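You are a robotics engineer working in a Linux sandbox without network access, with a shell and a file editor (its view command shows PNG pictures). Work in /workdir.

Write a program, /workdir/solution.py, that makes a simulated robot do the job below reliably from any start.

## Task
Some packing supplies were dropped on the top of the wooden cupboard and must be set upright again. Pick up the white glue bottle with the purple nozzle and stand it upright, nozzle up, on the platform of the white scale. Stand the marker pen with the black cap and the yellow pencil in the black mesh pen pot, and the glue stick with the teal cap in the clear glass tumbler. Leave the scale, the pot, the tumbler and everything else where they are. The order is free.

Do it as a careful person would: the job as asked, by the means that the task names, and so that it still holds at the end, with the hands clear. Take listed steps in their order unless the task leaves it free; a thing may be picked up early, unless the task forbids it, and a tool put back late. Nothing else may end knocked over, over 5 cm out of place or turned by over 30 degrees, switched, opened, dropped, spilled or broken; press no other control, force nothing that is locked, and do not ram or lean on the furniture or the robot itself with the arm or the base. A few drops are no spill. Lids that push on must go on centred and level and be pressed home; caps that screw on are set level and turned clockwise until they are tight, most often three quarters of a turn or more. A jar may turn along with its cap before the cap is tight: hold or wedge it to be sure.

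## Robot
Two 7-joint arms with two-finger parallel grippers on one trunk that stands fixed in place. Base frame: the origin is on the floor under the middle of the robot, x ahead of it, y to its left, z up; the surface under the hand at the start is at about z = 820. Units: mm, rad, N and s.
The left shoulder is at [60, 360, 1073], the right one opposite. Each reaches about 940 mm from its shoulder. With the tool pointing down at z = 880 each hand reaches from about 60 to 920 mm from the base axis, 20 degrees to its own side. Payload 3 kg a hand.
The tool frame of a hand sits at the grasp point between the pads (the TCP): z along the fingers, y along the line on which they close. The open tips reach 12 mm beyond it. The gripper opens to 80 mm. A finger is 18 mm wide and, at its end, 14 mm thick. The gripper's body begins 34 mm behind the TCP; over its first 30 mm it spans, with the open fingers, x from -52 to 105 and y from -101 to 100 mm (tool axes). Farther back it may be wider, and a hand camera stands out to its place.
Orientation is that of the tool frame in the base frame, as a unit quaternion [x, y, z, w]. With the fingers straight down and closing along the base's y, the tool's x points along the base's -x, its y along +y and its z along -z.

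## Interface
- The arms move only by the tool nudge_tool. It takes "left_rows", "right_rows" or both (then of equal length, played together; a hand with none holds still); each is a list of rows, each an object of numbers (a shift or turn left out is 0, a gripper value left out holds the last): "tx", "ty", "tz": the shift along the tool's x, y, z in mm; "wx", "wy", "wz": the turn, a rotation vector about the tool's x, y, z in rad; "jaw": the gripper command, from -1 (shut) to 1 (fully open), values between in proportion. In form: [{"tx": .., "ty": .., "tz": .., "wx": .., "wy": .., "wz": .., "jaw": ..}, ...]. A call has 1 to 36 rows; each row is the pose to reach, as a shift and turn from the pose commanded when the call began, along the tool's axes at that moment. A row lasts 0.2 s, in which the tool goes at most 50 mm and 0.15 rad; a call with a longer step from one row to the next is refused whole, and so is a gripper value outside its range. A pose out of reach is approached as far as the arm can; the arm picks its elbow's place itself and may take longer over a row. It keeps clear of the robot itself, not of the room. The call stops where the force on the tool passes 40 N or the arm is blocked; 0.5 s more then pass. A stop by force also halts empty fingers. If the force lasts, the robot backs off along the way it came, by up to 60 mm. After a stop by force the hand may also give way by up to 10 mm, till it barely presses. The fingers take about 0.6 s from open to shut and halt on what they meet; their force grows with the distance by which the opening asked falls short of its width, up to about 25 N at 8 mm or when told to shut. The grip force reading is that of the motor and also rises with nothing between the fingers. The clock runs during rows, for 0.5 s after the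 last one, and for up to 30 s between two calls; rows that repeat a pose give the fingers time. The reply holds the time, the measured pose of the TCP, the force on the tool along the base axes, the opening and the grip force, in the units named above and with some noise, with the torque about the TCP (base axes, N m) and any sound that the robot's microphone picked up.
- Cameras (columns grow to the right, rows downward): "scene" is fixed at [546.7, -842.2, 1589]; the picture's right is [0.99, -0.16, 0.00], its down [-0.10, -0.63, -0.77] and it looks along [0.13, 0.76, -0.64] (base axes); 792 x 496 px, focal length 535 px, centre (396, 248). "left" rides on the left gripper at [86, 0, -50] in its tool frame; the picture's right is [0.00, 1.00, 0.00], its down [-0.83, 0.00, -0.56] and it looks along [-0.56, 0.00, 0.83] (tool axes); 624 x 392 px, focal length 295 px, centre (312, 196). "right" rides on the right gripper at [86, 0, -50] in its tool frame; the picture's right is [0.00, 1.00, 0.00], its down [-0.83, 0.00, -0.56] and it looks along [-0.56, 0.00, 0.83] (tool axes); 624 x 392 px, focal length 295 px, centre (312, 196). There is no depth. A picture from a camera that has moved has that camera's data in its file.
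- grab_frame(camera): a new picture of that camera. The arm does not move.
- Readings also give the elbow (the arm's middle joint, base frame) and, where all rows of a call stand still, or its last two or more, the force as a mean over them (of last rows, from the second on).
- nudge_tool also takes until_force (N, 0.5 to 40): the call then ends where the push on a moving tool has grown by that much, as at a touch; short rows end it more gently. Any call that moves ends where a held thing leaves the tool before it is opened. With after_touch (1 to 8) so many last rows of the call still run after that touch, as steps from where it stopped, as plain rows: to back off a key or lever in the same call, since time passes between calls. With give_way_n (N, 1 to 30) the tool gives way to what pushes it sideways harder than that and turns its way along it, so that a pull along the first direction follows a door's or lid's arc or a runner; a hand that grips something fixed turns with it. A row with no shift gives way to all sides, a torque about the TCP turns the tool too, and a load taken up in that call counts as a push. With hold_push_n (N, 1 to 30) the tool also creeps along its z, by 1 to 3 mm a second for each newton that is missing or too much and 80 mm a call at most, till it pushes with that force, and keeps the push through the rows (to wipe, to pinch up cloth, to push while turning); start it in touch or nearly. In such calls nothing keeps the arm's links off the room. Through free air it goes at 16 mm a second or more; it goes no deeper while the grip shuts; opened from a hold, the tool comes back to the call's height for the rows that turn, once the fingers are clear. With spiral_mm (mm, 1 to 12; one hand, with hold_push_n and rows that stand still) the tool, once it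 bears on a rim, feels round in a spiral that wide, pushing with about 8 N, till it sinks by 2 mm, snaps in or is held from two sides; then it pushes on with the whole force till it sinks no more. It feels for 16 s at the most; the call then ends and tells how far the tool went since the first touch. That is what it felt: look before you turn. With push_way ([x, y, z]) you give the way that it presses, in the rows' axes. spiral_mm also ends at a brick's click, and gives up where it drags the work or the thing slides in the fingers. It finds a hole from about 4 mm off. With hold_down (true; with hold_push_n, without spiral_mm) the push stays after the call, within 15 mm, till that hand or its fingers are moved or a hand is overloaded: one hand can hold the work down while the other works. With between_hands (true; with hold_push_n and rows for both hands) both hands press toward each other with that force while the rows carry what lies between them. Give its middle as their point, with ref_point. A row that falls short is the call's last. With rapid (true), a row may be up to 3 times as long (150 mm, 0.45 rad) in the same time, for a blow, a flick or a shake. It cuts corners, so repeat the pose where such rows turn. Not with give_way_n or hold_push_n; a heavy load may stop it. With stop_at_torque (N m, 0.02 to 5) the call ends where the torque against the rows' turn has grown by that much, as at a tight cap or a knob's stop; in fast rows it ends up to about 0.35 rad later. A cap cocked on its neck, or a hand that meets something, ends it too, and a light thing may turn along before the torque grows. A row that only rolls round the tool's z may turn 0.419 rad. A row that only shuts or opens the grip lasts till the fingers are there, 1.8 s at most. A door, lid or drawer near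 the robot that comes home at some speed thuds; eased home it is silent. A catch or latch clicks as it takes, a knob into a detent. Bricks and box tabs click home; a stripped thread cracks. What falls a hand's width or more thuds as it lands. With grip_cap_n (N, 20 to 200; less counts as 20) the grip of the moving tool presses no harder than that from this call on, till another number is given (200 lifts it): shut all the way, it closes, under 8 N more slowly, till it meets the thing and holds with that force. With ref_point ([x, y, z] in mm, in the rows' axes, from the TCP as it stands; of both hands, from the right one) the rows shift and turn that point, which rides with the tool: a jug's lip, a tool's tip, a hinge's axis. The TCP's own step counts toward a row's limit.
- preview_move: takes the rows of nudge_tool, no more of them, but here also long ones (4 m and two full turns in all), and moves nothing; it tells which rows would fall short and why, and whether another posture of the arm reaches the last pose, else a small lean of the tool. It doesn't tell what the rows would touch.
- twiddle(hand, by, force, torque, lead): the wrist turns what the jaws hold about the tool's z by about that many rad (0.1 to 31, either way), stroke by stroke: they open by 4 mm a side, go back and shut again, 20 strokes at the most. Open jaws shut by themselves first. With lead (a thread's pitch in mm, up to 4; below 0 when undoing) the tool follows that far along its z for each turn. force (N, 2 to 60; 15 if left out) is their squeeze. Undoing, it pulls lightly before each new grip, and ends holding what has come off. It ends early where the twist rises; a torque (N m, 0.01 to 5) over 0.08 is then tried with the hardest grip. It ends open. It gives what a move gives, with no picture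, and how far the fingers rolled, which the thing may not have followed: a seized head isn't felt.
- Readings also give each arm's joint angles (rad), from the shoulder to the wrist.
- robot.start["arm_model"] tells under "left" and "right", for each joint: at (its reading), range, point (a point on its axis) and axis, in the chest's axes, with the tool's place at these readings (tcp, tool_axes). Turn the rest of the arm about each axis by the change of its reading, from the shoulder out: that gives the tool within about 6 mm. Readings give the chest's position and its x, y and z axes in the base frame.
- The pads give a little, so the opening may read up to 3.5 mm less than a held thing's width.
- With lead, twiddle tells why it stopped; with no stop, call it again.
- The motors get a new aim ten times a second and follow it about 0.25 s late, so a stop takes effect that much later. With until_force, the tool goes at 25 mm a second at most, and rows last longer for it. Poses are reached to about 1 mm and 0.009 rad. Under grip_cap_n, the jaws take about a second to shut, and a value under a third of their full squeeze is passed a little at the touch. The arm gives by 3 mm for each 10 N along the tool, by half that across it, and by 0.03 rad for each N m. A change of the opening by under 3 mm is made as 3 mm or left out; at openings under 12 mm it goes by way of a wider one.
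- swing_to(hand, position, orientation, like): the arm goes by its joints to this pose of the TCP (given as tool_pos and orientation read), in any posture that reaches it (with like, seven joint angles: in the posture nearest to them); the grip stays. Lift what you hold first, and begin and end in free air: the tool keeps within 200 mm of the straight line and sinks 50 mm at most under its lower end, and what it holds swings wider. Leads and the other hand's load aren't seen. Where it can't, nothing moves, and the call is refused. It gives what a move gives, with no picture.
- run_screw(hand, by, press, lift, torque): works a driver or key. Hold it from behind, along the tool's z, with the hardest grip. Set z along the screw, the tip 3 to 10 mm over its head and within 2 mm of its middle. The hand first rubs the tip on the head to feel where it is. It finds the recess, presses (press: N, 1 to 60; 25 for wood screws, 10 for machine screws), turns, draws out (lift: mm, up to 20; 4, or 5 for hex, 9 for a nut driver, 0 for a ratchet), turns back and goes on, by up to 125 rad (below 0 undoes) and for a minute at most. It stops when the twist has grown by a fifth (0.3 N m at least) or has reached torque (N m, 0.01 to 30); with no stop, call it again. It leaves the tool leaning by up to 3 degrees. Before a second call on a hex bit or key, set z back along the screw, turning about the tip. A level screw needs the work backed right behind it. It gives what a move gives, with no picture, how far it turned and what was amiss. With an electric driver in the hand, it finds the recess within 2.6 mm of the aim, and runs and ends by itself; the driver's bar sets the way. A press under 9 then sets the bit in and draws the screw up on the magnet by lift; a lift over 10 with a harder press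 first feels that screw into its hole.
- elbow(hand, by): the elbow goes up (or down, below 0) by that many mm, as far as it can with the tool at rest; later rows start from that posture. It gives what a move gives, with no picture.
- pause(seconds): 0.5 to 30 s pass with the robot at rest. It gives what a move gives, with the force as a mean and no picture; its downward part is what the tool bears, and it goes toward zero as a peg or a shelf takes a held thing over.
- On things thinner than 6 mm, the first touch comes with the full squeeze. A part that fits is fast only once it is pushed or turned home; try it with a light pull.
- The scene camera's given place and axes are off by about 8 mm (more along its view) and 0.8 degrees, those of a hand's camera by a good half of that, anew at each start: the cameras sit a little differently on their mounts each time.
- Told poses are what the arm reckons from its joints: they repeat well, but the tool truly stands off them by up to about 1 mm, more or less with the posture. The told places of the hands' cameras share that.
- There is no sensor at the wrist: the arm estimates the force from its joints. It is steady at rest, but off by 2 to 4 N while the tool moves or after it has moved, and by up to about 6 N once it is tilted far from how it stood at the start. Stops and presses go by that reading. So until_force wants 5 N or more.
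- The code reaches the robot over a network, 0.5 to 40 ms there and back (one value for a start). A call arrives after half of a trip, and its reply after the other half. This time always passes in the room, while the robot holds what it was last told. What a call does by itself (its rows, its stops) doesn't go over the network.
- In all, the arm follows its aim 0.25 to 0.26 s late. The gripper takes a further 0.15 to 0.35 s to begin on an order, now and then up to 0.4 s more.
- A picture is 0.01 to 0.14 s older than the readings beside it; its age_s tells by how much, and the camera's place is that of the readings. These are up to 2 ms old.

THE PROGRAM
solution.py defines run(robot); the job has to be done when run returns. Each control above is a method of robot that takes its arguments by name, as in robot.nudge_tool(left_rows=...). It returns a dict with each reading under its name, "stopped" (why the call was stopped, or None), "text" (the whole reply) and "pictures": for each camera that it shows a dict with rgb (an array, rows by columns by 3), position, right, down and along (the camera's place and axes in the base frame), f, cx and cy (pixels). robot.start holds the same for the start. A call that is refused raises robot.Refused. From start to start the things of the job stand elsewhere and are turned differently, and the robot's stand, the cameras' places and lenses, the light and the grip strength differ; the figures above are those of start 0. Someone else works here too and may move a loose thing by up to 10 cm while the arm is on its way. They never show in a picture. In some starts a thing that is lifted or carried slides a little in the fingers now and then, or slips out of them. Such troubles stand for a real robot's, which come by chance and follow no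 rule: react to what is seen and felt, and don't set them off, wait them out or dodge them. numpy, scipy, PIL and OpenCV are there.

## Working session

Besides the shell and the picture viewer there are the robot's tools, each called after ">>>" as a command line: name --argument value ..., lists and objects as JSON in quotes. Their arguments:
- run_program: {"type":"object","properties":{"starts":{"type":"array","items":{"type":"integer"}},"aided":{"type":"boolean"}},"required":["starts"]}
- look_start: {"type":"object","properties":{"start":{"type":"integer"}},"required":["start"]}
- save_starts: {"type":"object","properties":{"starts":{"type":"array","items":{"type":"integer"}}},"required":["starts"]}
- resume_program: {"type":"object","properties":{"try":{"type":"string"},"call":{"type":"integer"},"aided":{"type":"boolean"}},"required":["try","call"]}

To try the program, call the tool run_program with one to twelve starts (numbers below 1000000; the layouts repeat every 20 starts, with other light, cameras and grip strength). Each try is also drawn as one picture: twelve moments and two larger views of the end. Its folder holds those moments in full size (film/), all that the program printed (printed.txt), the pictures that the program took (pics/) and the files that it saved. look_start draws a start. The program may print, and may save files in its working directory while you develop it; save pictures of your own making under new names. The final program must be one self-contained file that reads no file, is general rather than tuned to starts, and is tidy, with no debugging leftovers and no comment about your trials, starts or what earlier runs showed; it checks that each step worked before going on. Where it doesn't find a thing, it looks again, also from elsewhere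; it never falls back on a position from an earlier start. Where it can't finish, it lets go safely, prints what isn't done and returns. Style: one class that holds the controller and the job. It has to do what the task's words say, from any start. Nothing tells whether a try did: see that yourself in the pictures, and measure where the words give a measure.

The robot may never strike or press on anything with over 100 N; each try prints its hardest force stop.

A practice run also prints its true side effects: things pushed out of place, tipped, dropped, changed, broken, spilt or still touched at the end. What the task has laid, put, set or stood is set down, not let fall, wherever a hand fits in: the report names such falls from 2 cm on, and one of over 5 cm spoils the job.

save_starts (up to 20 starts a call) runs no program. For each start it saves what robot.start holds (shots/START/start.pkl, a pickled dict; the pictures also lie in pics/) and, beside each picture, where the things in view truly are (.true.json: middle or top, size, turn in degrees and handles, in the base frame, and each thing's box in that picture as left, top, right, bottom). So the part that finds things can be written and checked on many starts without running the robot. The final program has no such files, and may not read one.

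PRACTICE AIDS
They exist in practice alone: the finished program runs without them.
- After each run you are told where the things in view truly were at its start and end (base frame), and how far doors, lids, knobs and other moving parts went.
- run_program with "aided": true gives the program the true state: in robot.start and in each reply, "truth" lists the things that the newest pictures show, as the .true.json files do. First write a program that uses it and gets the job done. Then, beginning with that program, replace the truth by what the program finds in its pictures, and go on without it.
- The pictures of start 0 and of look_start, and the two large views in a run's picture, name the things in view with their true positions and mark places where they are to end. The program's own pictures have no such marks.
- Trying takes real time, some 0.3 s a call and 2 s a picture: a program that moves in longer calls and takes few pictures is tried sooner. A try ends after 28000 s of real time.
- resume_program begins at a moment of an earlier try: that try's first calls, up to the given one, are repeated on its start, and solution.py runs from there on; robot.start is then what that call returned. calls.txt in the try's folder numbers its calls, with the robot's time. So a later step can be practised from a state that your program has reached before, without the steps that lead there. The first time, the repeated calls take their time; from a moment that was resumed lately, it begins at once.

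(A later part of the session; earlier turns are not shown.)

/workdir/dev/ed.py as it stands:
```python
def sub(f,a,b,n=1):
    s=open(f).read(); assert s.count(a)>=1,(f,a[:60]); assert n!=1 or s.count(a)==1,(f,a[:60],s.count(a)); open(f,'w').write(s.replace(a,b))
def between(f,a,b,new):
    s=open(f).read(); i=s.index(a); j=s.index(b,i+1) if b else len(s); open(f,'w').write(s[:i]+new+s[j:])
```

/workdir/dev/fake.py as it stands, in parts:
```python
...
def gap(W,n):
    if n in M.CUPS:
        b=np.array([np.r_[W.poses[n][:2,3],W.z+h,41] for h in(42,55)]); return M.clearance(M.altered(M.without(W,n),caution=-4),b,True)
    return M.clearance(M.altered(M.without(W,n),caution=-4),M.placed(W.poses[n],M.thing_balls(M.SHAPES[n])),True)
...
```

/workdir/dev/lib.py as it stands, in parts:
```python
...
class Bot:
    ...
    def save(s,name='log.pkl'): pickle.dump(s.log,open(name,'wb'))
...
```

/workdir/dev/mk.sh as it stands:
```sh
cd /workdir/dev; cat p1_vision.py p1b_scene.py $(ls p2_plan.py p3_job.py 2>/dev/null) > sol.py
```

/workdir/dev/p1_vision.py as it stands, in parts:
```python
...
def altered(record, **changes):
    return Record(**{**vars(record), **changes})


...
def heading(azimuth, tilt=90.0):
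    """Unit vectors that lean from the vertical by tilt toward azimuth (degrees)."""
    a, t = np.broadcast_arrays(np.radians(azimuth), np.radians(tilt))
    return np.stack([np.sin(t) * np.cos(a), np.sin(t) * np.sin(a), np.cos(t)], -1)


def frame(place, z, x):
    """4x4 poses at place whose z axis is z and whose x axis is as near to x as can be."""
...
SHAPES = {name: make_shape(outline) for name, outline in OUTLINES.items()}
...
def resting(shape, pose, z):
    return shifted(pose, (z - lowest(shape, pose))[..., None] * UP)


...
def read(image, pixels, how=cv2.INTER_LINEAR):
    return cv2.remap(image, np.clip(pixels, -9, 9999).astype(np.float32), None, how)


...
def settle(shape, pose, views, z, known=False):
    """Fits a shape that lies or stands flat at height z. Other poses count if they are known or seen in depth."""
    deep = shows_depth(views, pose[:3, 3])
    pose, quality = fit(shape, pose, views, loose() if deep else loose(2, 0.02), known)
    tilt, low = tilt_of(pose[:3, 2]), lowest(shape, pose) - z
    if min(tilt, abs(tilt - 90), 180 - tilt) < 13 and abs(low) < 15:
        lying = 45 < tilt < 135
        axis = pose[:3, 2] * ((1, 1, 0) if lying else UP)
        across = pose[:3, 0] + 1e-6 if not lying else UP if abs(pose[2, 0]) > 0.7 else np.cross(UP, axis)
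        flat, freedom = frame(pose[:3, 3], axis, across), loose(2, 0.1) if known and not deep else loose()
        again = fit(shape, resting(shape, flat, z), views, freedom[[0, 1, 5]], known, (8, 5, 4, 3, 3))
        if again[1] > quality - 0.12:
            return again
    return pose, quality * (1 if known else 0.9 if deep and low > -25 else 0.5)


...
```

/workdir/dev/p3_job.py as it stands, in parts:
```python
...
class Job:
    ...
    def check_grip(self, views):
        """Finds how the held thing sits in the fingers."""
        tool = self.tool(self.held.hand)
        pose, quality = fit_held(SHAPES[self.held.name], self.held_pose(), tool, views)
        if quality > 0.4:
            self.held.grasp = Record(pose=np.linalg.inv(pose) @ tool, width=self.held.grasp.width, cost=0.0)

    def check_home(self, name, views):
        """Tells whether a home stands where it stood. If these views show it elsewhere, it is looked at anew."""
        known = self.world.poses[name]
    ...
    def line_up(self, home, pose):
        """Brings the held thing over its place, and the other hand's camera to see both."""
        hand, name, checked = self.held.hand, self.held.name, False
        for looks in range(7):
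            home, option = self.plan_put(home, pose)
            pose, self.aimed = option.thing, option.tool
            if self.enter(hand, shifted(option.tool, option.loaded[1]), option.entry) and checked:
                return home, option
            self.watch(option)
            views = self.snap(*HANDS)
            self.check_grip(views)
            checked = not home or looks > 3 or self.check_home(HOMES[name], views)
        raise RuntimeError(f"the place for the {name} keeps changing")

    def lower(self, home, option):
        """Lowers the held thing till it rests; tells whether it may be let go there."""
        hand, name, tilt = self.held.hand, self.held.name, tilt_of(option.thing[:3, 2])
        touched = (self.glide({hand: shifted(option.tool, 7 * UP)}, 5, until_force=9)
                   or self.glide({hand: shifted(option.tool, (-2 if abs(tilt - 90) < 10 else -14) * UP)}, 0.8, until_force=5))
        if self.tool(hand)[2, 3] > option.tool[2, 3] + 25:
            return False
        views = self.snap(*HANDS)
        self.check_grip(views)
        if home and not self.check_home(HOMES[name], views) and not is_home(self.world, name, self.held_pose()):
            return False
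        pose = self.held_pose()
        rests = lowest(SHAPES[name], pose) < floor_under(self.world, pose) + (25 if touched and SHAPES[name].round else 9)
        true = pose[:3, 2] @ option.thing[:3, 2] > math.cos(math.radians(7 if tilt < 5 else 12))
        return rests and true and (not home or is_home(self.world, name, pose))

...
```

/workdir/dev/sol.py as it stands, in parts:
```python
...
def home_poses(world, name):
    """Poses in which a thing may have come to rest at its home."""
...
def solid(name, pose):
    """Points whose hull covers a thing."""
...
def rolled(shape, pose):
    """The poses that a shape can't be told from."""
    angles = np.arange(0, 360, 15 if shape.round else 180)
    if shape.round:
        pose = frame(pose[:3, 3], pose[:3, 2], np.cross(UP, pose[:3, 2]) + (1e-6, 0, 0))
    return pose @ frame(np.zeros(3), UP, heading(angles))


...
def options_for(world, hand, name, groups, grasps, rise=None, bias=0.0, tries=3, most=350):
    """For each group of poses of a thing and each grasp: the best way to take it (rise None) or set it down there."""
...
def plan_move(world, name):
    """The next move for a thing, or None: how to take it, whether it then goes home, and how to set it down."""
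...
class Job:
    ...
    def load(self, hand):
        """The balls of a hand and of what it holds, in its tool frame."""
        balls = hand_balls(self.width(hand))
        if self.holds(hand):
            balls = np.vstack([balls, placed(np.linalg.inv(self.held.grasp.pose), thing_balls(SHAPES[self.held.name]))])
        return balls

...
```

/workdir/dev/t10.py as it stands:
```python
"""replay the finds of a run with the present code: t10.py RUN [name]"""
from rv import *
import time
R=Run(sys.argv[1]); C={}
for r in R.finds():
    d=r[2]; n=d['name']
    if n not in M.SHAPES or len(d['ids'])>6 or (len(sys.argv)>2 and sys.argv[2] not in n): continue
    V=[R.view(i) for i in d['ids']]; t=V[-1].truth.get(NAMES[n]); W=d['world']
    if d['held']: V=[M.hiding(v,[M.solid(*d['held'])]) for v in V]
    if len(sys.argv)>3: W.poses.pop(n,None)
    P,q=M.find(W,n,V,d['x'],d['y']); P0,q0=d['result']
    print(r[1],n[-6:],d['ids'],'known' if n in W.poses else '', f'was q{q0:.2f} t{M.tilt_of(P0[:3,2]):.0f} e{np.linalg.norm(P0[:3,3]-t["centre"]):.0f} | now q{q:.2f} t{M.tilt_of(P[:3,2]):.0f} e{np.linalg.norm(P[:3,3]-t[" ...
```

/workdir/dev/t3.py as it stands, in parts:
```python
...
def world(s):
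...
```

```bash
cd /workdir/dev; python - <<'E'
from ed import *
sub('p1_vision.py','''    if min(tilt, abs(tilt - 90), 180 - tilt) < 13 and abs(low) < 15:
''','''    if min(tilt, abs(tilt - 90), 180 - tilt) < 13 and -15 < low < (6 if known and not deep else 15):
''')
sub('p3_job.py','''        """Finds how the held thing sits in the fingers."""''','''        """Finds how the held thing sits in the fingers; tells whether it showed clearly."""''')
sub('p3_job.py','''width=self.held.grasp.width, cost=0.0)

''','''width=self.held.grasp.width, cost=0.0)
        return quality > 0.55

''')
sub('p3_job.py','''        self.check_grip(views)
        if home and not self.check_home''','''        by_touch = not self.check_grip(views) or SHAPES[name].round
        if home and not self.check_home''')
sub('p3_job.py','(25 if touched and SHAPES[name].round else 9)','(25 if touched and by_touch else 9)')
E
sh mk.sh; python t10.py 014_start55 pencil | tail -9; for r in 015_start63 015_start74 015_start71 015_start70 015_start60; do timeout 200 python t10.py $r bottle; done
```

```text
361 pencil [97, 98]  was q0.85 t90 e2 | now q0.85 t90 e2 true t171 deep1
365 pencil [99] known was q1.07 t90 e15 | now q1.07 t90 e2 true t171 deep0
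371 pencil [100, 101] known was q1.08 t91 e2 | now q1.08 t91 e2 true t171 deep1
375 pencil [102] known was q1.06 t90 e15 | now q1.10 t91 e2 true t171 deep0
381 pencil [103, 104] known was q1.08 t91 e2 | now q1.08 t91 e2 true t171 deep1
385 pencil [105] known was q0.94 t90 e2 | now q0.94 t90 e2 true t171 deep0
389 pencil [106] known was q0.59 t89 e2 | now q0.59 t89 e2 true t171 deep0
410 pencil [111, 112] known was q0.92 t34 e1 | now q0.92 t34 e1 true t124 deep1
430 pencil [117, 118] known was q1.02 t35 e1 | now q1.02 t35 e1 true t124 deep1
105 bottle [33] known was q1.03 t90 e3 | now q1.03 t90 e3 true t90 deep0
109 bottle [34] known was q0.80 t90 e2 | now q0.94 t90 e3 true t90 deep0
130 bottle [39, 40] known was q0.86 t90 e2 | now q0.90 t90 e2 true t90 deep1
136 bottle [41] known was q0.96 t90 e2 | now q0.96 t90 e2 true t90 deep0
140 bottle [42] known was q0.92 t90 e2 | now q0.94 t90 e2 true t90 deep0
182 bottle [55, 56] known was q0.76 t0 e2 | now q0.79 t0 e2 true t0 deep1
303 bottle [87, 88] known was q0.74 t0 e2 | now q0.80 t0 e2 true t0 deep1
105 bottle [33] known was q0.95 t90 e2 | now q0.95 t90 e2 true t90 deep0
109 bottle [34] known was q0.48 t90 e21 | now q0.47 t90 e5 true t90 deep0
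118 bottle [35, 36, 37] known was q0.87 t90 e2 | now q0.87 t90 e2 true t90 deep1
122 bottle [38] known was q1.07 t90 e2 | now q1.07 t90 e2 true t90 deep0
126 bottle [39] known was q1.07 t90 e2 | now q1.07 t90 e2 true t90 deep0
147 bottle [44, 45] known was q0.87 t0 e3 | now q0.87 t0 e3 true t0 deep1
276 bottle [76, 77] known was q0.88 t0 e3 | now q0.88 t0 e3 true t0 deep1
45 bottle [17] known was q0.83 t44 e2 | now q0.95 t44 e2 true t44 deep0
49 bottle [18] known was q0.64 t44 e2 | now q0.87 t44 e2 true t44 deep0
70 bottle [23, 24] known was q0.77 t0 e0 | now q0.83 t0 e0 true t0 deep1
77 bottle [25] known was q0.75 t0 e1 | now q0.85 t0 e1 true t0 deep0
81 bottle [26] known was q0.63 t0 e1 | now q0.86 t0 e1 true t0 deep0
101 bottle [31, 32] known was q0.69 t0 e1 | now q0.75 t0 e1 true t0 deep1
239 bottle [67, 68] known was q0.74 t0 e1 | now q0.80 t0 e1 true t0 deep1
45 bottle [17] known was q0.99 t29 e1 | now q0.99 t29 e1 true t29 deep0
49 bottle [18] known was q0.99 t29 e2 | now q0.99 t29 e2 true t29 deep0
70 bottle [23, 24] known was q0.93 t0 e1 | now q0.93 t0 e1 true t0 deep1
253 bottle [71, 72] known was q0.72 t0 e3 | now q0.78 t0 e3 true t0 deep1
135 bottle [43] known was q0.98 t90 e2 | now q0.99 t90 e2 true t90 deep0
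139 bottle [44] known was q0.86 t90 e1 | now q0.88 t90 e1 true t90 deep0
170 bottle [51, 52] known was q0.74 t0 e1 | now q0.79 t0 e2 true t3 deep1
175 bottle [53] known was q0.70 t0 e2 | now q0.80 t0 e2 true t3 deep0
179 bottle [54] known was q0.64 t0 e2 | now q0.81 t0 e2 true t3 deep0
199 bottle [59, 60] known was q0.73 t0 e3 | now q0.79 t0 e3 true t0 deep1
306 bottle [87, 88] known was q0.73 t0 e2 | now q0.78 t0 e2 true t0 deep1
```

```bash
cd /workdir/dev; cat fake.py; cat t3.py
```

```text
"""kinematic stand-in for the robot; truth-based perception. fake.py L3 R17 ... (layout or random)"""
import sys,time,traceback,numpy as np,sol as M,common
from t3 import world
from debug import d
from scipy.spatial.transform import Rotation as Rot
np.set_printoptions(precision=0,suppress=True,linewidth=200)
M.shows_depth=lambda *a: True
def gap(W,n):
    if n in M.CUPS:
        b=np.array([np.r_[W.poses[n][:2,3],W.z+h,41] for h in(42,55)]); return M.clearance(M.altered(M.without(W,n),caution=-4),b,True)
    return M.clearance(M.altered(M.without(W,n),caution=-4),M.placed(W.poses[n],M.thing_balls(M.SHAPES[n])),True)
def layout(a):
    k=int(a[1:]); W=world(k%20)
    if a[0]=='L': return W
    r=np.random.default_rng(k); o=W.poses['scale'][:3,3]-[696,250,0]; o[2]=W.z
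    for n in('glue stick','marker','glue bottle','tumbler','pen pot'): del W.poses[n]
    def put(n,x,y,ax,need=0):
        for _ in range(500):
            p=o+[r.uniform(*x),r.uniform(*y),0]; A=ax(); P=M.frame(p,A,np.cross([0,1e-3,1],A))
            W.poses[n]=M.resting(M.SHAPES[n],P,W.z) if n in M.SHAPES else P
            S=W.poses['scale']; off=np.abs((M.solid(n,W.poses[n])-S[:3,3])@S[:3,:2])-M.SCALE.half
            if gap(W,n)>need and off.max(1).min()>0 and M.solid(n,W.poses[n])[:,0].min()>W.x[0]-15: return
        raise ValueError(n)
    put('tumbler',(620,955),(-400,-300),lambda:M.UP); put('pen pot',(630,945),(-390,-180),lambda:M.UP)
    put('glue stick',(560,970),(280,665),lambda:M.UP); put('marker',(549,790),(340,670),lambda:M.heading(r.uniform(0,360)))
    for sp in (2,10,25,50,80,120):
        try: put('glue bottle',(718-sp,718+sp),(-358-sp/2,-358+sp/2),lambda:M.heading(92+r.uniform(-1,1)*min(sp,30)),-1); break
        except ValueError: pass
    return W
class Fake:
    class Refused(Exception): pass
    def __init__(s,W,st,seed):
        s.W=W; s.q=dict(W.postures); s.w={h:80. for h in M.HANDS}; s.held=None; s.start=st; s.r=np.random.default_rng(seed); s.notes=[]; s.n=0; s.low=99
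    def tool(s,h): return M.forward(s.W.arms[h],s.q[h][None])[0][0]
    def reply(s,stop=None):
        s.n+=1; r=dict(stopped=stop)
        for h in M.HANDS:
            T=s.tool(h); r.update({h+'_tool_pos':T[:3,3],h+'_orientation':Rot.from_matrix(T[:3,:3]).as_quat(),h+'_joint angles':s.q[h],h+'_width':s.w[h]})
        return r
    def check(s,h,what):
        T,J,_=M.forward(s.W.arms[h],s.q[h][None]); o=M.OTHER[h]; To,Jo,_=M.forward(s.W.arms[o],s.q[o][None])
        W=M.altered(s.W,caution=-10,other=np.vstack([M.placed(To[0],M.hand_balls(s.w[o])),M.link_balls(Jo[0])])-[0,0,0,15])
        B=np.vstack([M.placed(T[0],M.hand_balls(s.w[h])),M.link_balls(J[0])])
        if s.held and s.held[0]==h:
            n=s.held[1]; s.W.poses[n]=T[0]@s.held[2]; W=M.without(W,n)
            if what=='swing': B=np.vstack([B,M.placed(s.W.poses[n],M.thing_balls(M.SHAPES[n]))])
        g=M.clearance(W,B[:,None]+[0,0,0,0],True); 
        if g.min()<(-3.5 if what=='nudge' else 8): s.hit=min(s.hit,(g.min(),what,h,int(g.argmin()),tuple(B[g.argmin(),:3].round())))
    def done(s,stop=None):
        if s.hit[0]<99: s.notes.append(f'HIT@{s.n} {s.hit[0]:.0f} {s.hit[1:4]} {np.array(s.hit[4])}')
        return s.reply(stop)
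    def pause(s,seconds): return s.reply()
    def swing_to(s,hand,position,orientation,like):
        s.hit=(99,)
        for q in np.linspace(s.q[hand],like,25): s.q[hand]=q; s.check(hand,'swing')
        return s.done()
    def nudge_tool(s,until_force=None,**k):
        s.hit=(99,)
        for key,rows in k.items():
            h=key[:-5]; T0=s.tool(h); arm=s.W.arms[h]
            if len(rows)>36: raise s.Refused('too many rows')
            if 'jaw' in rows[0]: s.jaw(h,40*(rows[0]['jaw']+1)); continue
            for r in rows:
                D=np.eye(4); D[:3,3]=[r['tx'],r['ty'],r['tz']]; D[:3,:3]=M.turn([r['wx'],r['wy'],r['wz']]); z0=s.tool(h)[2,3]
                s.q[h]=M.solve(arm,(T0@D)[None],s.q[h][None],5,False)[0][0]; s.check(h,'nudge')
                if until_force and s.held and s.held[0]==h and s.tool(h)[2,3]<z0-.2:
                    n=s.held[1]; P=s.W.poses[n]
                    if M.lowest(M.SHAPES[n],P)<M.floor_under(s.W,P): return s.done('touch')
        return s.done()
    def jaw(s,h,w):
        if w<1:
            T=s.tool(h); n=min(M.SHAPES,key=lambda n:M.thing_gap(M.SHAPES[n],s.W.poses[n],T[:3,3])); P=s.W.poses[n]; y=P[:3,:3].T@T[:3,1]; a=(T[:3,3]-P[:3,3])@P[:3,2]
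            w=2*M.length(y[:2]*[M.half_width(M.SHAPES[n],a),M.half_width(M.SHAPES[n],a,2)])
            g=M.lifted(n,M.Record(thing=P,tool=T,grasp=M.Record(pose=np.linalg.inv(P)@T))); s.held=(h,n,np.linalg.inv(g.pose))
        elif s.held and s.held[0]==h:
            n=s.held[1]; s.held=None; P=s.W.poses[n]; s.W.poses[n]=M.resting(M.SHAPES[n],P,M.floor_under(s.W,P))
            if M.HOMES[n]=='pen pot' and M.is_home(s.W,n): s.rest=n
        s.w[h]=w
class Job(M.Job):
    def __init__(s,W,seed,trouble):
        st=common.load(seed%20); s.F=Fake(W,st,seed); M.Job.__init__(s,s.F); s.trouble=trouble; s.verbose=False
        for h in M.HANDS: W.arms[h].camera=s.world.arms[h].camera
    def note(s,x): s.F.notes.append(x)
    def survey(s):
        W=s.F.W; vars(s.world).update(x=W.x,y=W.y,z=W.z,clutter=W.clutter)
        for n in M.SURE: s.locate(n,[1])
    def snap(s,*h):
        n=getattr(s.F,'rest',None)
        if n:
            c=M.home_poses(s.F.W,n); P=s.F.W.poses[n]; s.F.W.poses[n]=max(c,key=lambda Q:Q[:2,2]@P[:2,2]+.05*s.F.r.normal()); s.F.rest=None
        return [1]*len(h)
    def learn_clutter(s,v): pass
    def locate(s,n,views,near=None):
        if not views: return False
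        s.world.poses[n]=M.shifted(s.F.W.poses[n],np.r_[s.F.r.normal(size=2)*.7,0]); s.last_seen[n]=s.world.poses[n][:3,3]; return True
    def check_grip(s,v):
        h,n,G=s.F.held; 
        if s.F.r.random()<s.trouble:
            T=s.F.tool(h); P=T@G; dz=s.F.r.uniform(3,12); ax=P[:3,2]; mv=-dz*(ax*ax[2]+.3*(M.UP-ax*ax[2])); G=np.linalg.inv(T)@M.shifted(P,mv); s.F.held=(h,n,G)
        s.held.grasp=M.Record(pose=np.linalg.inv(G),width=s.held.grasp.width,cost=0.)
    def check_home(s,n,v): return True
    def aim(s,w,h,p,c,t):
        r=M.Job.aim(s,w,h,p,c,t)
        if not r: s.note(f'aim{"W" if len(p)>100 else ""} {h[0]} {t}')
        return r
    def plan(s,n):
        p=M.Job.plan(s,n)
        if p is None: s.note(f'NONE {n} {s.world.poses[n][:3,3]}')
        else: s.note(f"{n[-6:]}:{p.take.hand[0]}{p.take.cost:.0f}{'H' if p.home else 's'}"+(f'c{s.world.caution:.0f}' if s.world.caution<4 else ''))
        if s.verbose and p: print(s.F.n,n,d(p.take),'->',d(p.put))
        return p
    def take(s,*a):
        r=M.Job.take(s,*a)
        if not r: s.note('miss')
        return r
    def back_off(s): s.note('BACKOFF '+traceback.format_exc().strip().split('\n')[-1][14:90]); M.Job.back_off(s)
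    def let_go(s): s.note('LETGO'); M.Job.let_go(s)
if __name__=='__main__':
    import io,contextlib
    for a in sys.argv[1:]:
        if a=='-v': continue
        t=time.time(); J=Job(layout(a),int(a[1:]),.3); J.verbose='-v' in sys.argv
        with contextlib.redirect_stdout(sys.stdout if J.verbose else io.StringIO()): J.run()
        ok=all(M.is_home(J.F.W,n) for n in M.HOMES)
        print(a,'ok' if ok else 'FAIL',f'{time.time()-t:.0f}s',' | '.join(J.F.notes)[:700],flush=True)
import sys,time,sol as M,lib,common,os
from data import *
from scipy import ndimage
np.set_printoptions(precision=1,suppress=True,linewidth=220)
def world(s):
    f=f'/workdir/dev/world_{s}.pkl'
    if not os.path.exists(f):
        V,T,z,m=views(s,M); x,y=M.find_top(V,z); W=M.Record(z=z,x=x,y=y,poses={},other=None)
        p,sc=M.find_scale(V,z,x,y); W.poses['scale']=p; known=[]
        for n,sh in M.SHAPES.items():
            c,a=true_pose(T[NAMES[n]]); P=M.frame(c,a,np.cross([0,1e-3,1],a))
            if n!='pencil': P=M.resting(sh,P,z)
            else: P[2,3]=z+3.8
            W.poses[n]=P; known.append(M.moved(P,sh.points.reshape(-1,3)))
        for n,c in M.CUPS.items():
            W.poses[n]=M.frame(np.r_[T[n]['centre'][:2],z],M.UP,[1,0,0])
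            ring=M.heading(np.arange(0,360,15))*41+np.r_[T[n]['centre'][:2],z]; known.append(np.r_[ring,ring+[0,0,98]])
        known.append(M.moved(p,np.stack(M.combinations([-111,111],[-86,86],[0,19]),-1)))
        for v in V: v.known=M.outline_mask(v,known,3).astype(np.uint8)
        H=M.carve(V,W); o=np.array(T['kitchen scale']['centre'])-[696,250,829]
        g=M.level_grid(z,M.CELL); H[(g[...,0]<720+o[0])&(g[...,1]>300+o[1])]=False   # stand-in for the side view
        W.clutter=(ndimage.distance_transform_edt(~H)*M.CELL).astype(np.float32); pickle.dump(W,open(f,'wb'))
    W=pickle.load(open(f,'rb')); st=common.load(s)
    W.caution=4.; W.failed=[]; h=W.clutter<=0; W.clutter=M.distances(h)-np.maximum(M.distances(~h)-7,0)
    W.arms={h:M.make_arm(st['arm_model'][h],np.array(st['chest position']),np.eye(4)) for h in M.HANDS}
    W.postures={h:np.array(st[h+'_joint angles']) for h in M.HANDS}
    return W
def d(o):
    g=o.grasp; return f"s{g.pose[2,3]:.0f} phi{M.tilt_of(-g.pose[:3,2]):.0f} w{g.width:.0f}/{o.opening:.0f} g{g.cost:.1f}"
def e(o): return f"[t{M.tilt_of(-o.tool[:3,2]):.0f} cam{'v' if o.tool[2,0]<-.05 else '^'} c{o.cost:.1f}]"
if __name__=='__main__':
  for s in map(int,sys.argv[1:]):
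    W=world(s)
    for n in (['glue bottle','glue stick'] if s in(10,11,12) else ['glue stick','glue bottle'])+['marker','pencil']:
        line=f'{s:2d} {n[-6:]:6}'; t=time.time()
        for k in range(3):
            for W.caution in M.CAUTIONS:
                p=M.plan_move(W,n)
                if p: break
                line+=' !'
            if p is None: line+=' NONE'; break
            take,home,put=p.take,p.home,p.put; line+=f" | {take.hand[0]} {d(take)} {e(take)}->{e(put)}"+('' if home else f' @{put.thing[:2,3].astype(int)} z{put.thing[2,2]:.0f}')
            W.poses[n]=put.thing
            if home: break
        print(line,f'{time.time()-t:.0f}s',flush=True)
```

```bash
cd /workdir/dev; cat > t20.py <<'E'
"""where can a displaced thing not be taken? t20.py name N [plan]"""
from fake import *
import pickle
key=sys.argv[1]; n=[k for k in M.SHAPES if key.rstrip('U') in k][0]; r=np.random.default_rng(1); out=[]; Ws={}
for i in range(int(sys.argv[2])):
    L=i%20; W0=Ws.get(L) or Ws.setdefault(L,world(L)); W=M.altered(W0,poses=dict(W0.poses)); o=W.poses['scale'][:3,3]-[696,250,0]; o[2]=W.z
    order=list(M.HOMES)
    for k in order[:order.index(n)]: W.poses[k]=M.home_poses(W,k)[0]
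    while True:
        p=o+[r.uniform(560,975),r.uniform(-480,660),0]; az=r.uniform(0,360); A=M.UP if key[-1]=='U' else M.heading(az)
        P=W.poses[n]=M.resting(M.SHAPES[n],M.frame(p,A,np.cross([0,1e-3,1],A)),W.z)
        S=W.poses['scale']; off=np.abs((M.solid(n,P)-S[:3,3])@S[:3,:2])-M.SCALE.half
        if gap(W,n)>0 and off.max(1).min()>0: break
    res=None
    for W.caution in M.CAUTIONS:
        if len(sys.argv)>3: ok=M.plan_move(W,n)
        else: ok=any(M.options_for(W,h,n,M.rolled(M.SHAPES[n],P)[None],M.GRASPS[n],tries=6) for h in M.HANDS)
        if ok: res=W.caution; break
    out.append((L,p[0],p[1],p[0]-o[0],p[1]-o[1],az,99 if res is None else res,gap(W,n)))
out=np.array(out); np.save(f'mc_{key}.npy',out)
print(key,'none',(out[:,6]==99).mean().round(3),'relaxed',(out[:,6]<4).mean().round(3))
for a,b in((560,700),(700,780),(780,840),(840,900),(900,980)):
    m=(out[:,3]>a)&(out[:,3]<=b); print(f'  x{a}-{b}: {(out[m,6]==99).sum()}/{m.sum()}',end='')
print()
E
(timeout 560 python t20.py marker 300 > o1.txt 2>&1; timeout 200 python t20.py bottle 100 >> o1.txt 2>&1) & timeout 560 python t20.py pencil 300; timeout 250 python t20.py stick 200; timeout 250 python t20.py stickU 200; wait; cat o1.txt
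```

```text
pencil none 0.287 relaxed 0.093
  x560-700: 1/123  x700-780: 1/46  x780-840: 10/30  x840-900: 34/57  x900-980: 40/44
stick none 0.36 relaxed 0.06
  x560-700: 6/96  x700-780: 5/26  x780-840: 11/17  x840-900: 26/36  x900-980: 24/25
stickU none 0.105 relaxed 0.06
  x560-700: 0/82  x700-780: 0/27  x780-840: 0/22  x840-900: 4/30  x900-980: 17/39
marker none 0.263 relaxed 0.07
  x560-700: 1/143  x700-780: 4/50  x780-840: 7/24  x840-900: 31/44  x900-980: 36/39
bottle none 0.11 relaxed 0.04
  x560-700: 0/65  x700-780: 0/15  x780-840: 1/5  x840-900: 1/5  x900-980: 9/10
```

```bash
cd /workdir/runs; for f in 01[1-5]_start*/log.txt; do awk -v F=${f%%/*} '/BACK OFF/{print F, substr($0,1,95); n=1; next} n&&/ find /{print "       " substr($0,1,110); n=0}' $f; done | head -90; cd /workdir/dev; python - <<'E'
import numpy as np,cv2
im=np.full((1000,1400,3),255,np.uint8)
for k,key in enumerate(['marker','pencil','stick','stickU']):
    o=np.load(f'mc_{key}.npy'); ox,oy=(k%2)*700,(k//2)*500
    for L,x,y,rx,ry,az,c,g in o:
        p=np.array([ox+350-y*.5,oy+480-(x-540)*.85]); d=np.array([-np.sin(np.radians(az)),-np.cos(np.radians(az))])*7
        col=(0,0,255) if c==99 else (0,160,255) if c<4 else (0,150,0)
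        cv2.line(im,tuple((p-d).astype(int)),tuple((p+d).astype(int)),col,2)
    for x in range(600,1101,100): cv2.putText(im,str(x),(ox,int(oy+480-(x-540)*.85)),0,.4,(0,0,0))
    cv2.putText(im,key,(ox+300,oy+15),0,.6,(0,0,0))
cv2.imwrite('/workdir/view/a.png',im)
E
```

```text
011_start8 199  378s BACK OFF RuntimeError: the marker slipped out of the fingers
       208  392s  find marker v[58, 59] q0.67 [ 849.  -213.5  888.3] t20 err[ 1.  -1.5 -0.7] tt77 (1.3s)
012_start43  54  104s BACK OFF RuntimeError: the glue stick slipped out of the fingers
        62  114s  find glue stick v[19, 20] q0.80 [895.9 504.4 868.9] t0 err[-2.1  0.4  0.9] tt0 (0.7s)
012_start43 227  417s BACK OFF RuntimeError: the marker slipped out of the fingers
       236  430s  find marker v[63, 64] q0.89 [767.3 -65.6 829. ] t90 err[-0.7 -2.6 -1. ] tt1 (1.3s)
012_start44  82  155s BACK OFF RuntimeError: the glue stick slipped out of the fingers
        91  166s  find glue stick v[27, 28] q0.77 [707.1 181.2 868.9] t0 err[0.1 0.2 0.9] tt0 (0.6s)
012_start44 236  435s BACK OFF RuntimeError: the marker slipped out of the fingers
       243  448s  find marker v[65, 66] q0.72 [ 948.  -258.4  887.5] t25 err[ 1.   0.6 -0.5] tt65 (1.2s)
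012_start46 128  234s BACK OFF RuntimeError: the right hand did not get there: stopped in row 15 (right han
       135  242s  find glue bottle v[40, 41] q0.93 [ 705.2 -340.2  840.9] t90 err[ 0.2  0.8 -0.1] tt90 (1.5s)
012_start46 195  360s BACK OFF RuntimeError: the marker slipped out of the fingers
       203  369s  find marker v[57, 58] q0.83 [755.1 433.3 828.5] t90 err[ 2.1  2.3 -1.5] tt108 (1.0s)
012_start46 216  396s BACK OFF RuntimeError: the marker slipped out of the fingers
       224  405s  find marker v[61, 62] q0.84 [764.5 433.3 828.5] t90 err[ 1.5  1.3 -1.5] tt72 (1.0s)
012_start47  67  127s BACK OFF RuntimeError: the left hand did not get there: stopped in row 20 (left hand)
        75  136s  find glue stick v[23, 24] q0.82 [861.6 556.  869.2] t0 err[0.6 1.  1.2] tt0 (0.7s)
012_start47 228  418s BACK OFF RuntimeError: the marker slipped out of the fingers
       235  428s  find marker v[63, 64] q0.72 [ 757.2 -178.6  889.3] t20 err[-0.8  2.4 -0.7] tt73 (1.2s)
014_start52 115  214s BACK OFF RuntimeError: the glue stick slipped out of the fingers
       123  223s  find glue stick v[35, 36] q0.79 [ 666.5 -219.2  869.2] t0 err[ 0.5 -1.2  1.2] tt0 (0.8s)
014_start54 128  244s BACK OFF RuntimeError: the right hand did not get there: stopped in row 17 (right han
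       135  251s  find glue bottle v[40, 41] q0.92 [ 715.1 -359.5  841.3] t90 err[ 0.1 -1.5  0.3] tt90 (0.9s)
014_start54 286  530s BACK OFF RuntimeError: the pencil slipped out of the fingers
       295  544s  find pencil v[80, 81] q0.85 [707.   -0.  824.1] t90 err[ 1.  -1.   0.1] tt1 (1.0s)
014_start55  84  160s BACK OFF RuntimeError: the glue stick slipped out of the fingers
        90  166s  find glue stick v[27, 28] q0.69 [ 731.7 -141.3  841.7] t79 err[-0.3  1.7 -1.3] tt77 (0.7s)
014_start55 330  616s BACK OFF RuntimeError: the pencil slipped out of the fingers
       339  628s  find pencil v[93, 94] q0.90 [705.6 -93.4 824.5] t90 err[1.6 1.6 0.5] tt36 (1.0s)
014_start55 355  662s BACK OFF RuntimeError: the pencil slipped out of the fingers
       361  667s  find pencil v[97, 98] q0.85 [ 770.5 -151.6  837.3] t90 err[ 0.5  1.4 -1.7] tt171 (1.1s)
014_start59  82  159s BACK OFF RuntimeError: the glue stick slipped out of the fingers
        91  173s  find glue stick v[27, 28] q0.71 [803.1  21.4 870. ] t0 err[0.1 0.4 2. ] tt0 (0.9s)
015_start68  99  186s BACK OFF RuntimeError: the right hand did not get there: stopped in row 8 (right hand
       106  195s  find glue bottle v[32, 33] q0.89 [ 750.8 -316.2  842.1] t90 err[-0.2 -1.2  1.1] tt90 (1.7s)
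015_start68 181  344s BACK OFF RuntimeError: the marker slipped out of the fingers
       189  352s  find marker v[52, 53] q0.87 [619.5 458.2 829.7] t90 err[-1.5  0.2  1.7] tt36 (1.9s)
015_start73 194  362s BACK OFF RuntimeError: the marker slipped out of the fingers
       202  376s  find marker v[56, 57] q0.85 [755.2 263.8 828.8] t90 err[-1.8 -1.2  0.8] tt36 (1.1s)
015_start74 222  426s BACK OFF RuntimeError: the pencil slipped out of the fingers
       231  437s  find pencil v[64, 65] q0.90 [703.5  -6.3 825.7] t90 err[-0.5 -0.3  1.7] tt36 (2.3s)
```

View /workdir/view/a.png

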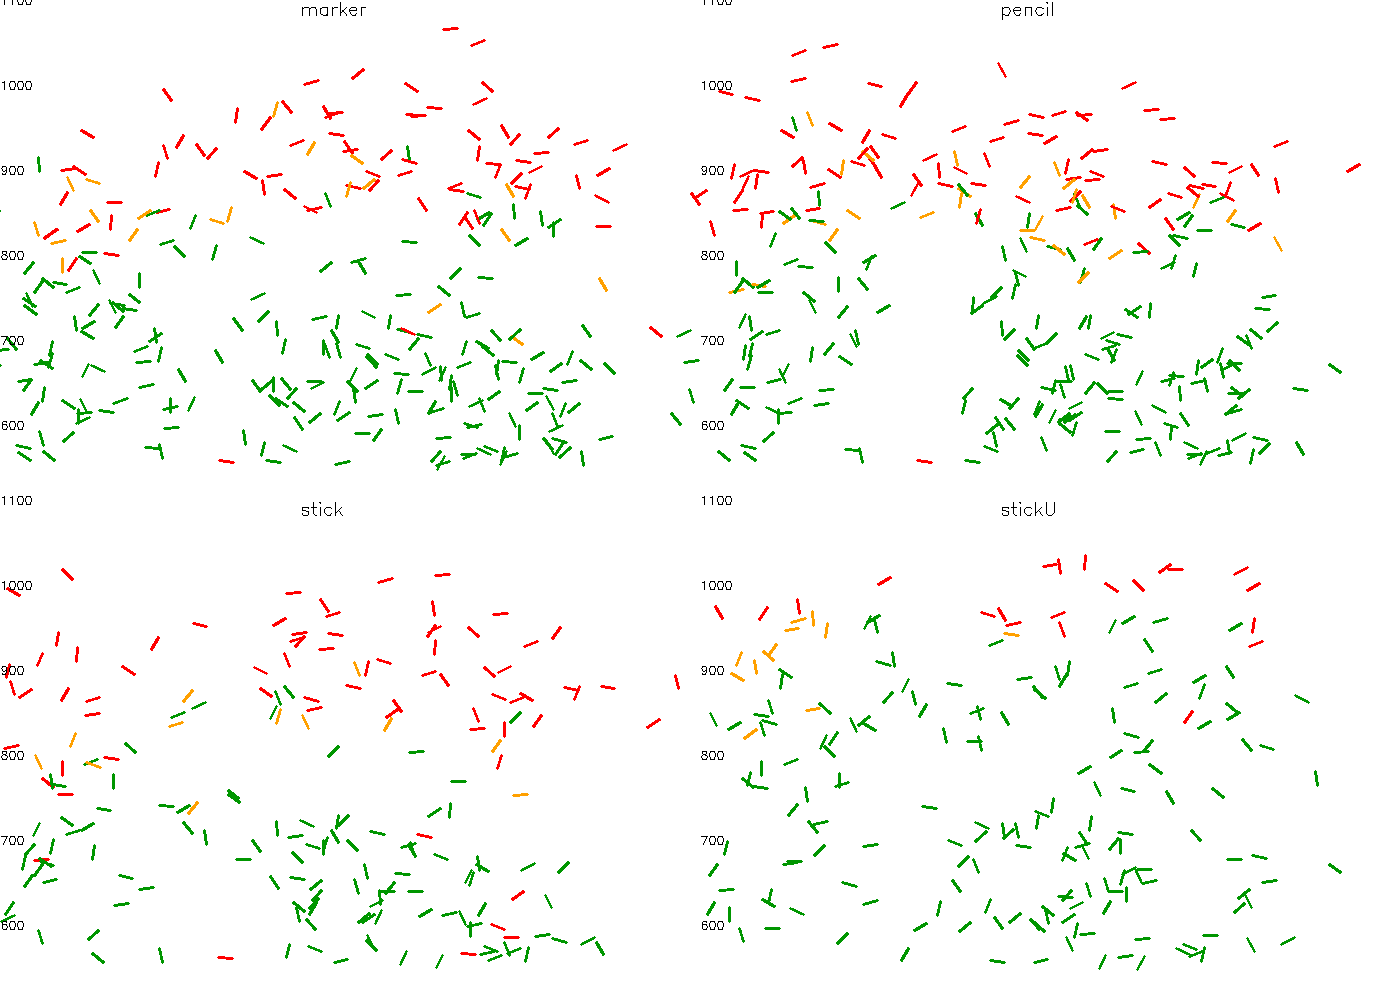

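```bash
cd /workdir/dev
for f in p1_vision.py p1b_scene.py p2_plan.py p3_job.py; do awk -v F=$f 'length>120{print F":"NR":"length}' $f; done | tr '\n' ' '; python -m pyflakes sol.py 2>&1 | head; python -m pycodestyle --version 2>&1 | head -1; python - <<'E'
import ast
t=ast.parse(open('sol.py').read())
print([n.name for n in ast.walk(t) if isinstance(n,ast.FunctionDef) and not ast.get_docstring(n)])
src=open('sol.py').read()
import re
names=[n.name for n in ast.walk(t) if isinstance(n,ast.FunctionDef)]+[x.id for n in t.body if isinstance(n,ast.Assign) for tt in n.targets for x in ast.walk(tt) if isinstance(x,ast.Name)]
print([n for n in names if len(re.findall(r'\b'+n+r'\b',src))<2])
E
```

```text
p1_vision.py:49:126 p1_vision.py:237:122 p1_vision.py:314:121 p1_vision.py:496:123 p1_vision.py:508:124 p1_vision.py:532:121 p1b_scene.py:54:127 p1b_scene.py:67:128 p1b_scene.py:82:138 p1b_scene.py:110:122 p2_plan.py:371:138 p2_plan.py:372:139 p2_plan.py:385:123 p2_plan.py:456:122 p2_plan.py:472:125 p3_job.py:72:126 p3_job.py:74:122 p3_job.py:76:122 p3_job.py:106:121 p3_job.py:128:122 p3_job.py:156:122 p3_job.py:177:130 p3_job.py:178:130 p3_job.py:275:135 p3_job.py:286:121 p3_job.py:329:127 p3_job.py:356:126 p3_job.py:393:124 p3_job.py:403:126 
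python3.13: No module named pyflakes
python3.13: No module named pycodestyle
['altered', 'unit', 'length', 'turn', 'shifted', 'moved', 'tilt_of', 'combinations', 'ramp', 'half_width', 'resting', 'make_view', 'correct', 'project', 'rays', 'on_level', 'read', 'shown', 'share_shown', 'hiding', 'level_grid', 'nearness', 'logarithm', 'tint', 'tones_of', 'summit', 'peaks', 'loose', 'nearby_median', 'placed', 'link_balls', 'make_arm', 'jacobian', 'without', 'swing_is_safe', 'thing_balls', 'run', 'land', 'tone', 'match', 'best', 'rate', '__init__', 'tool', 'posture', 'width', 'holds', 'held_pose', 'body', 'set_jaws', 'hop', 'park', 'run']
['__init__']
```

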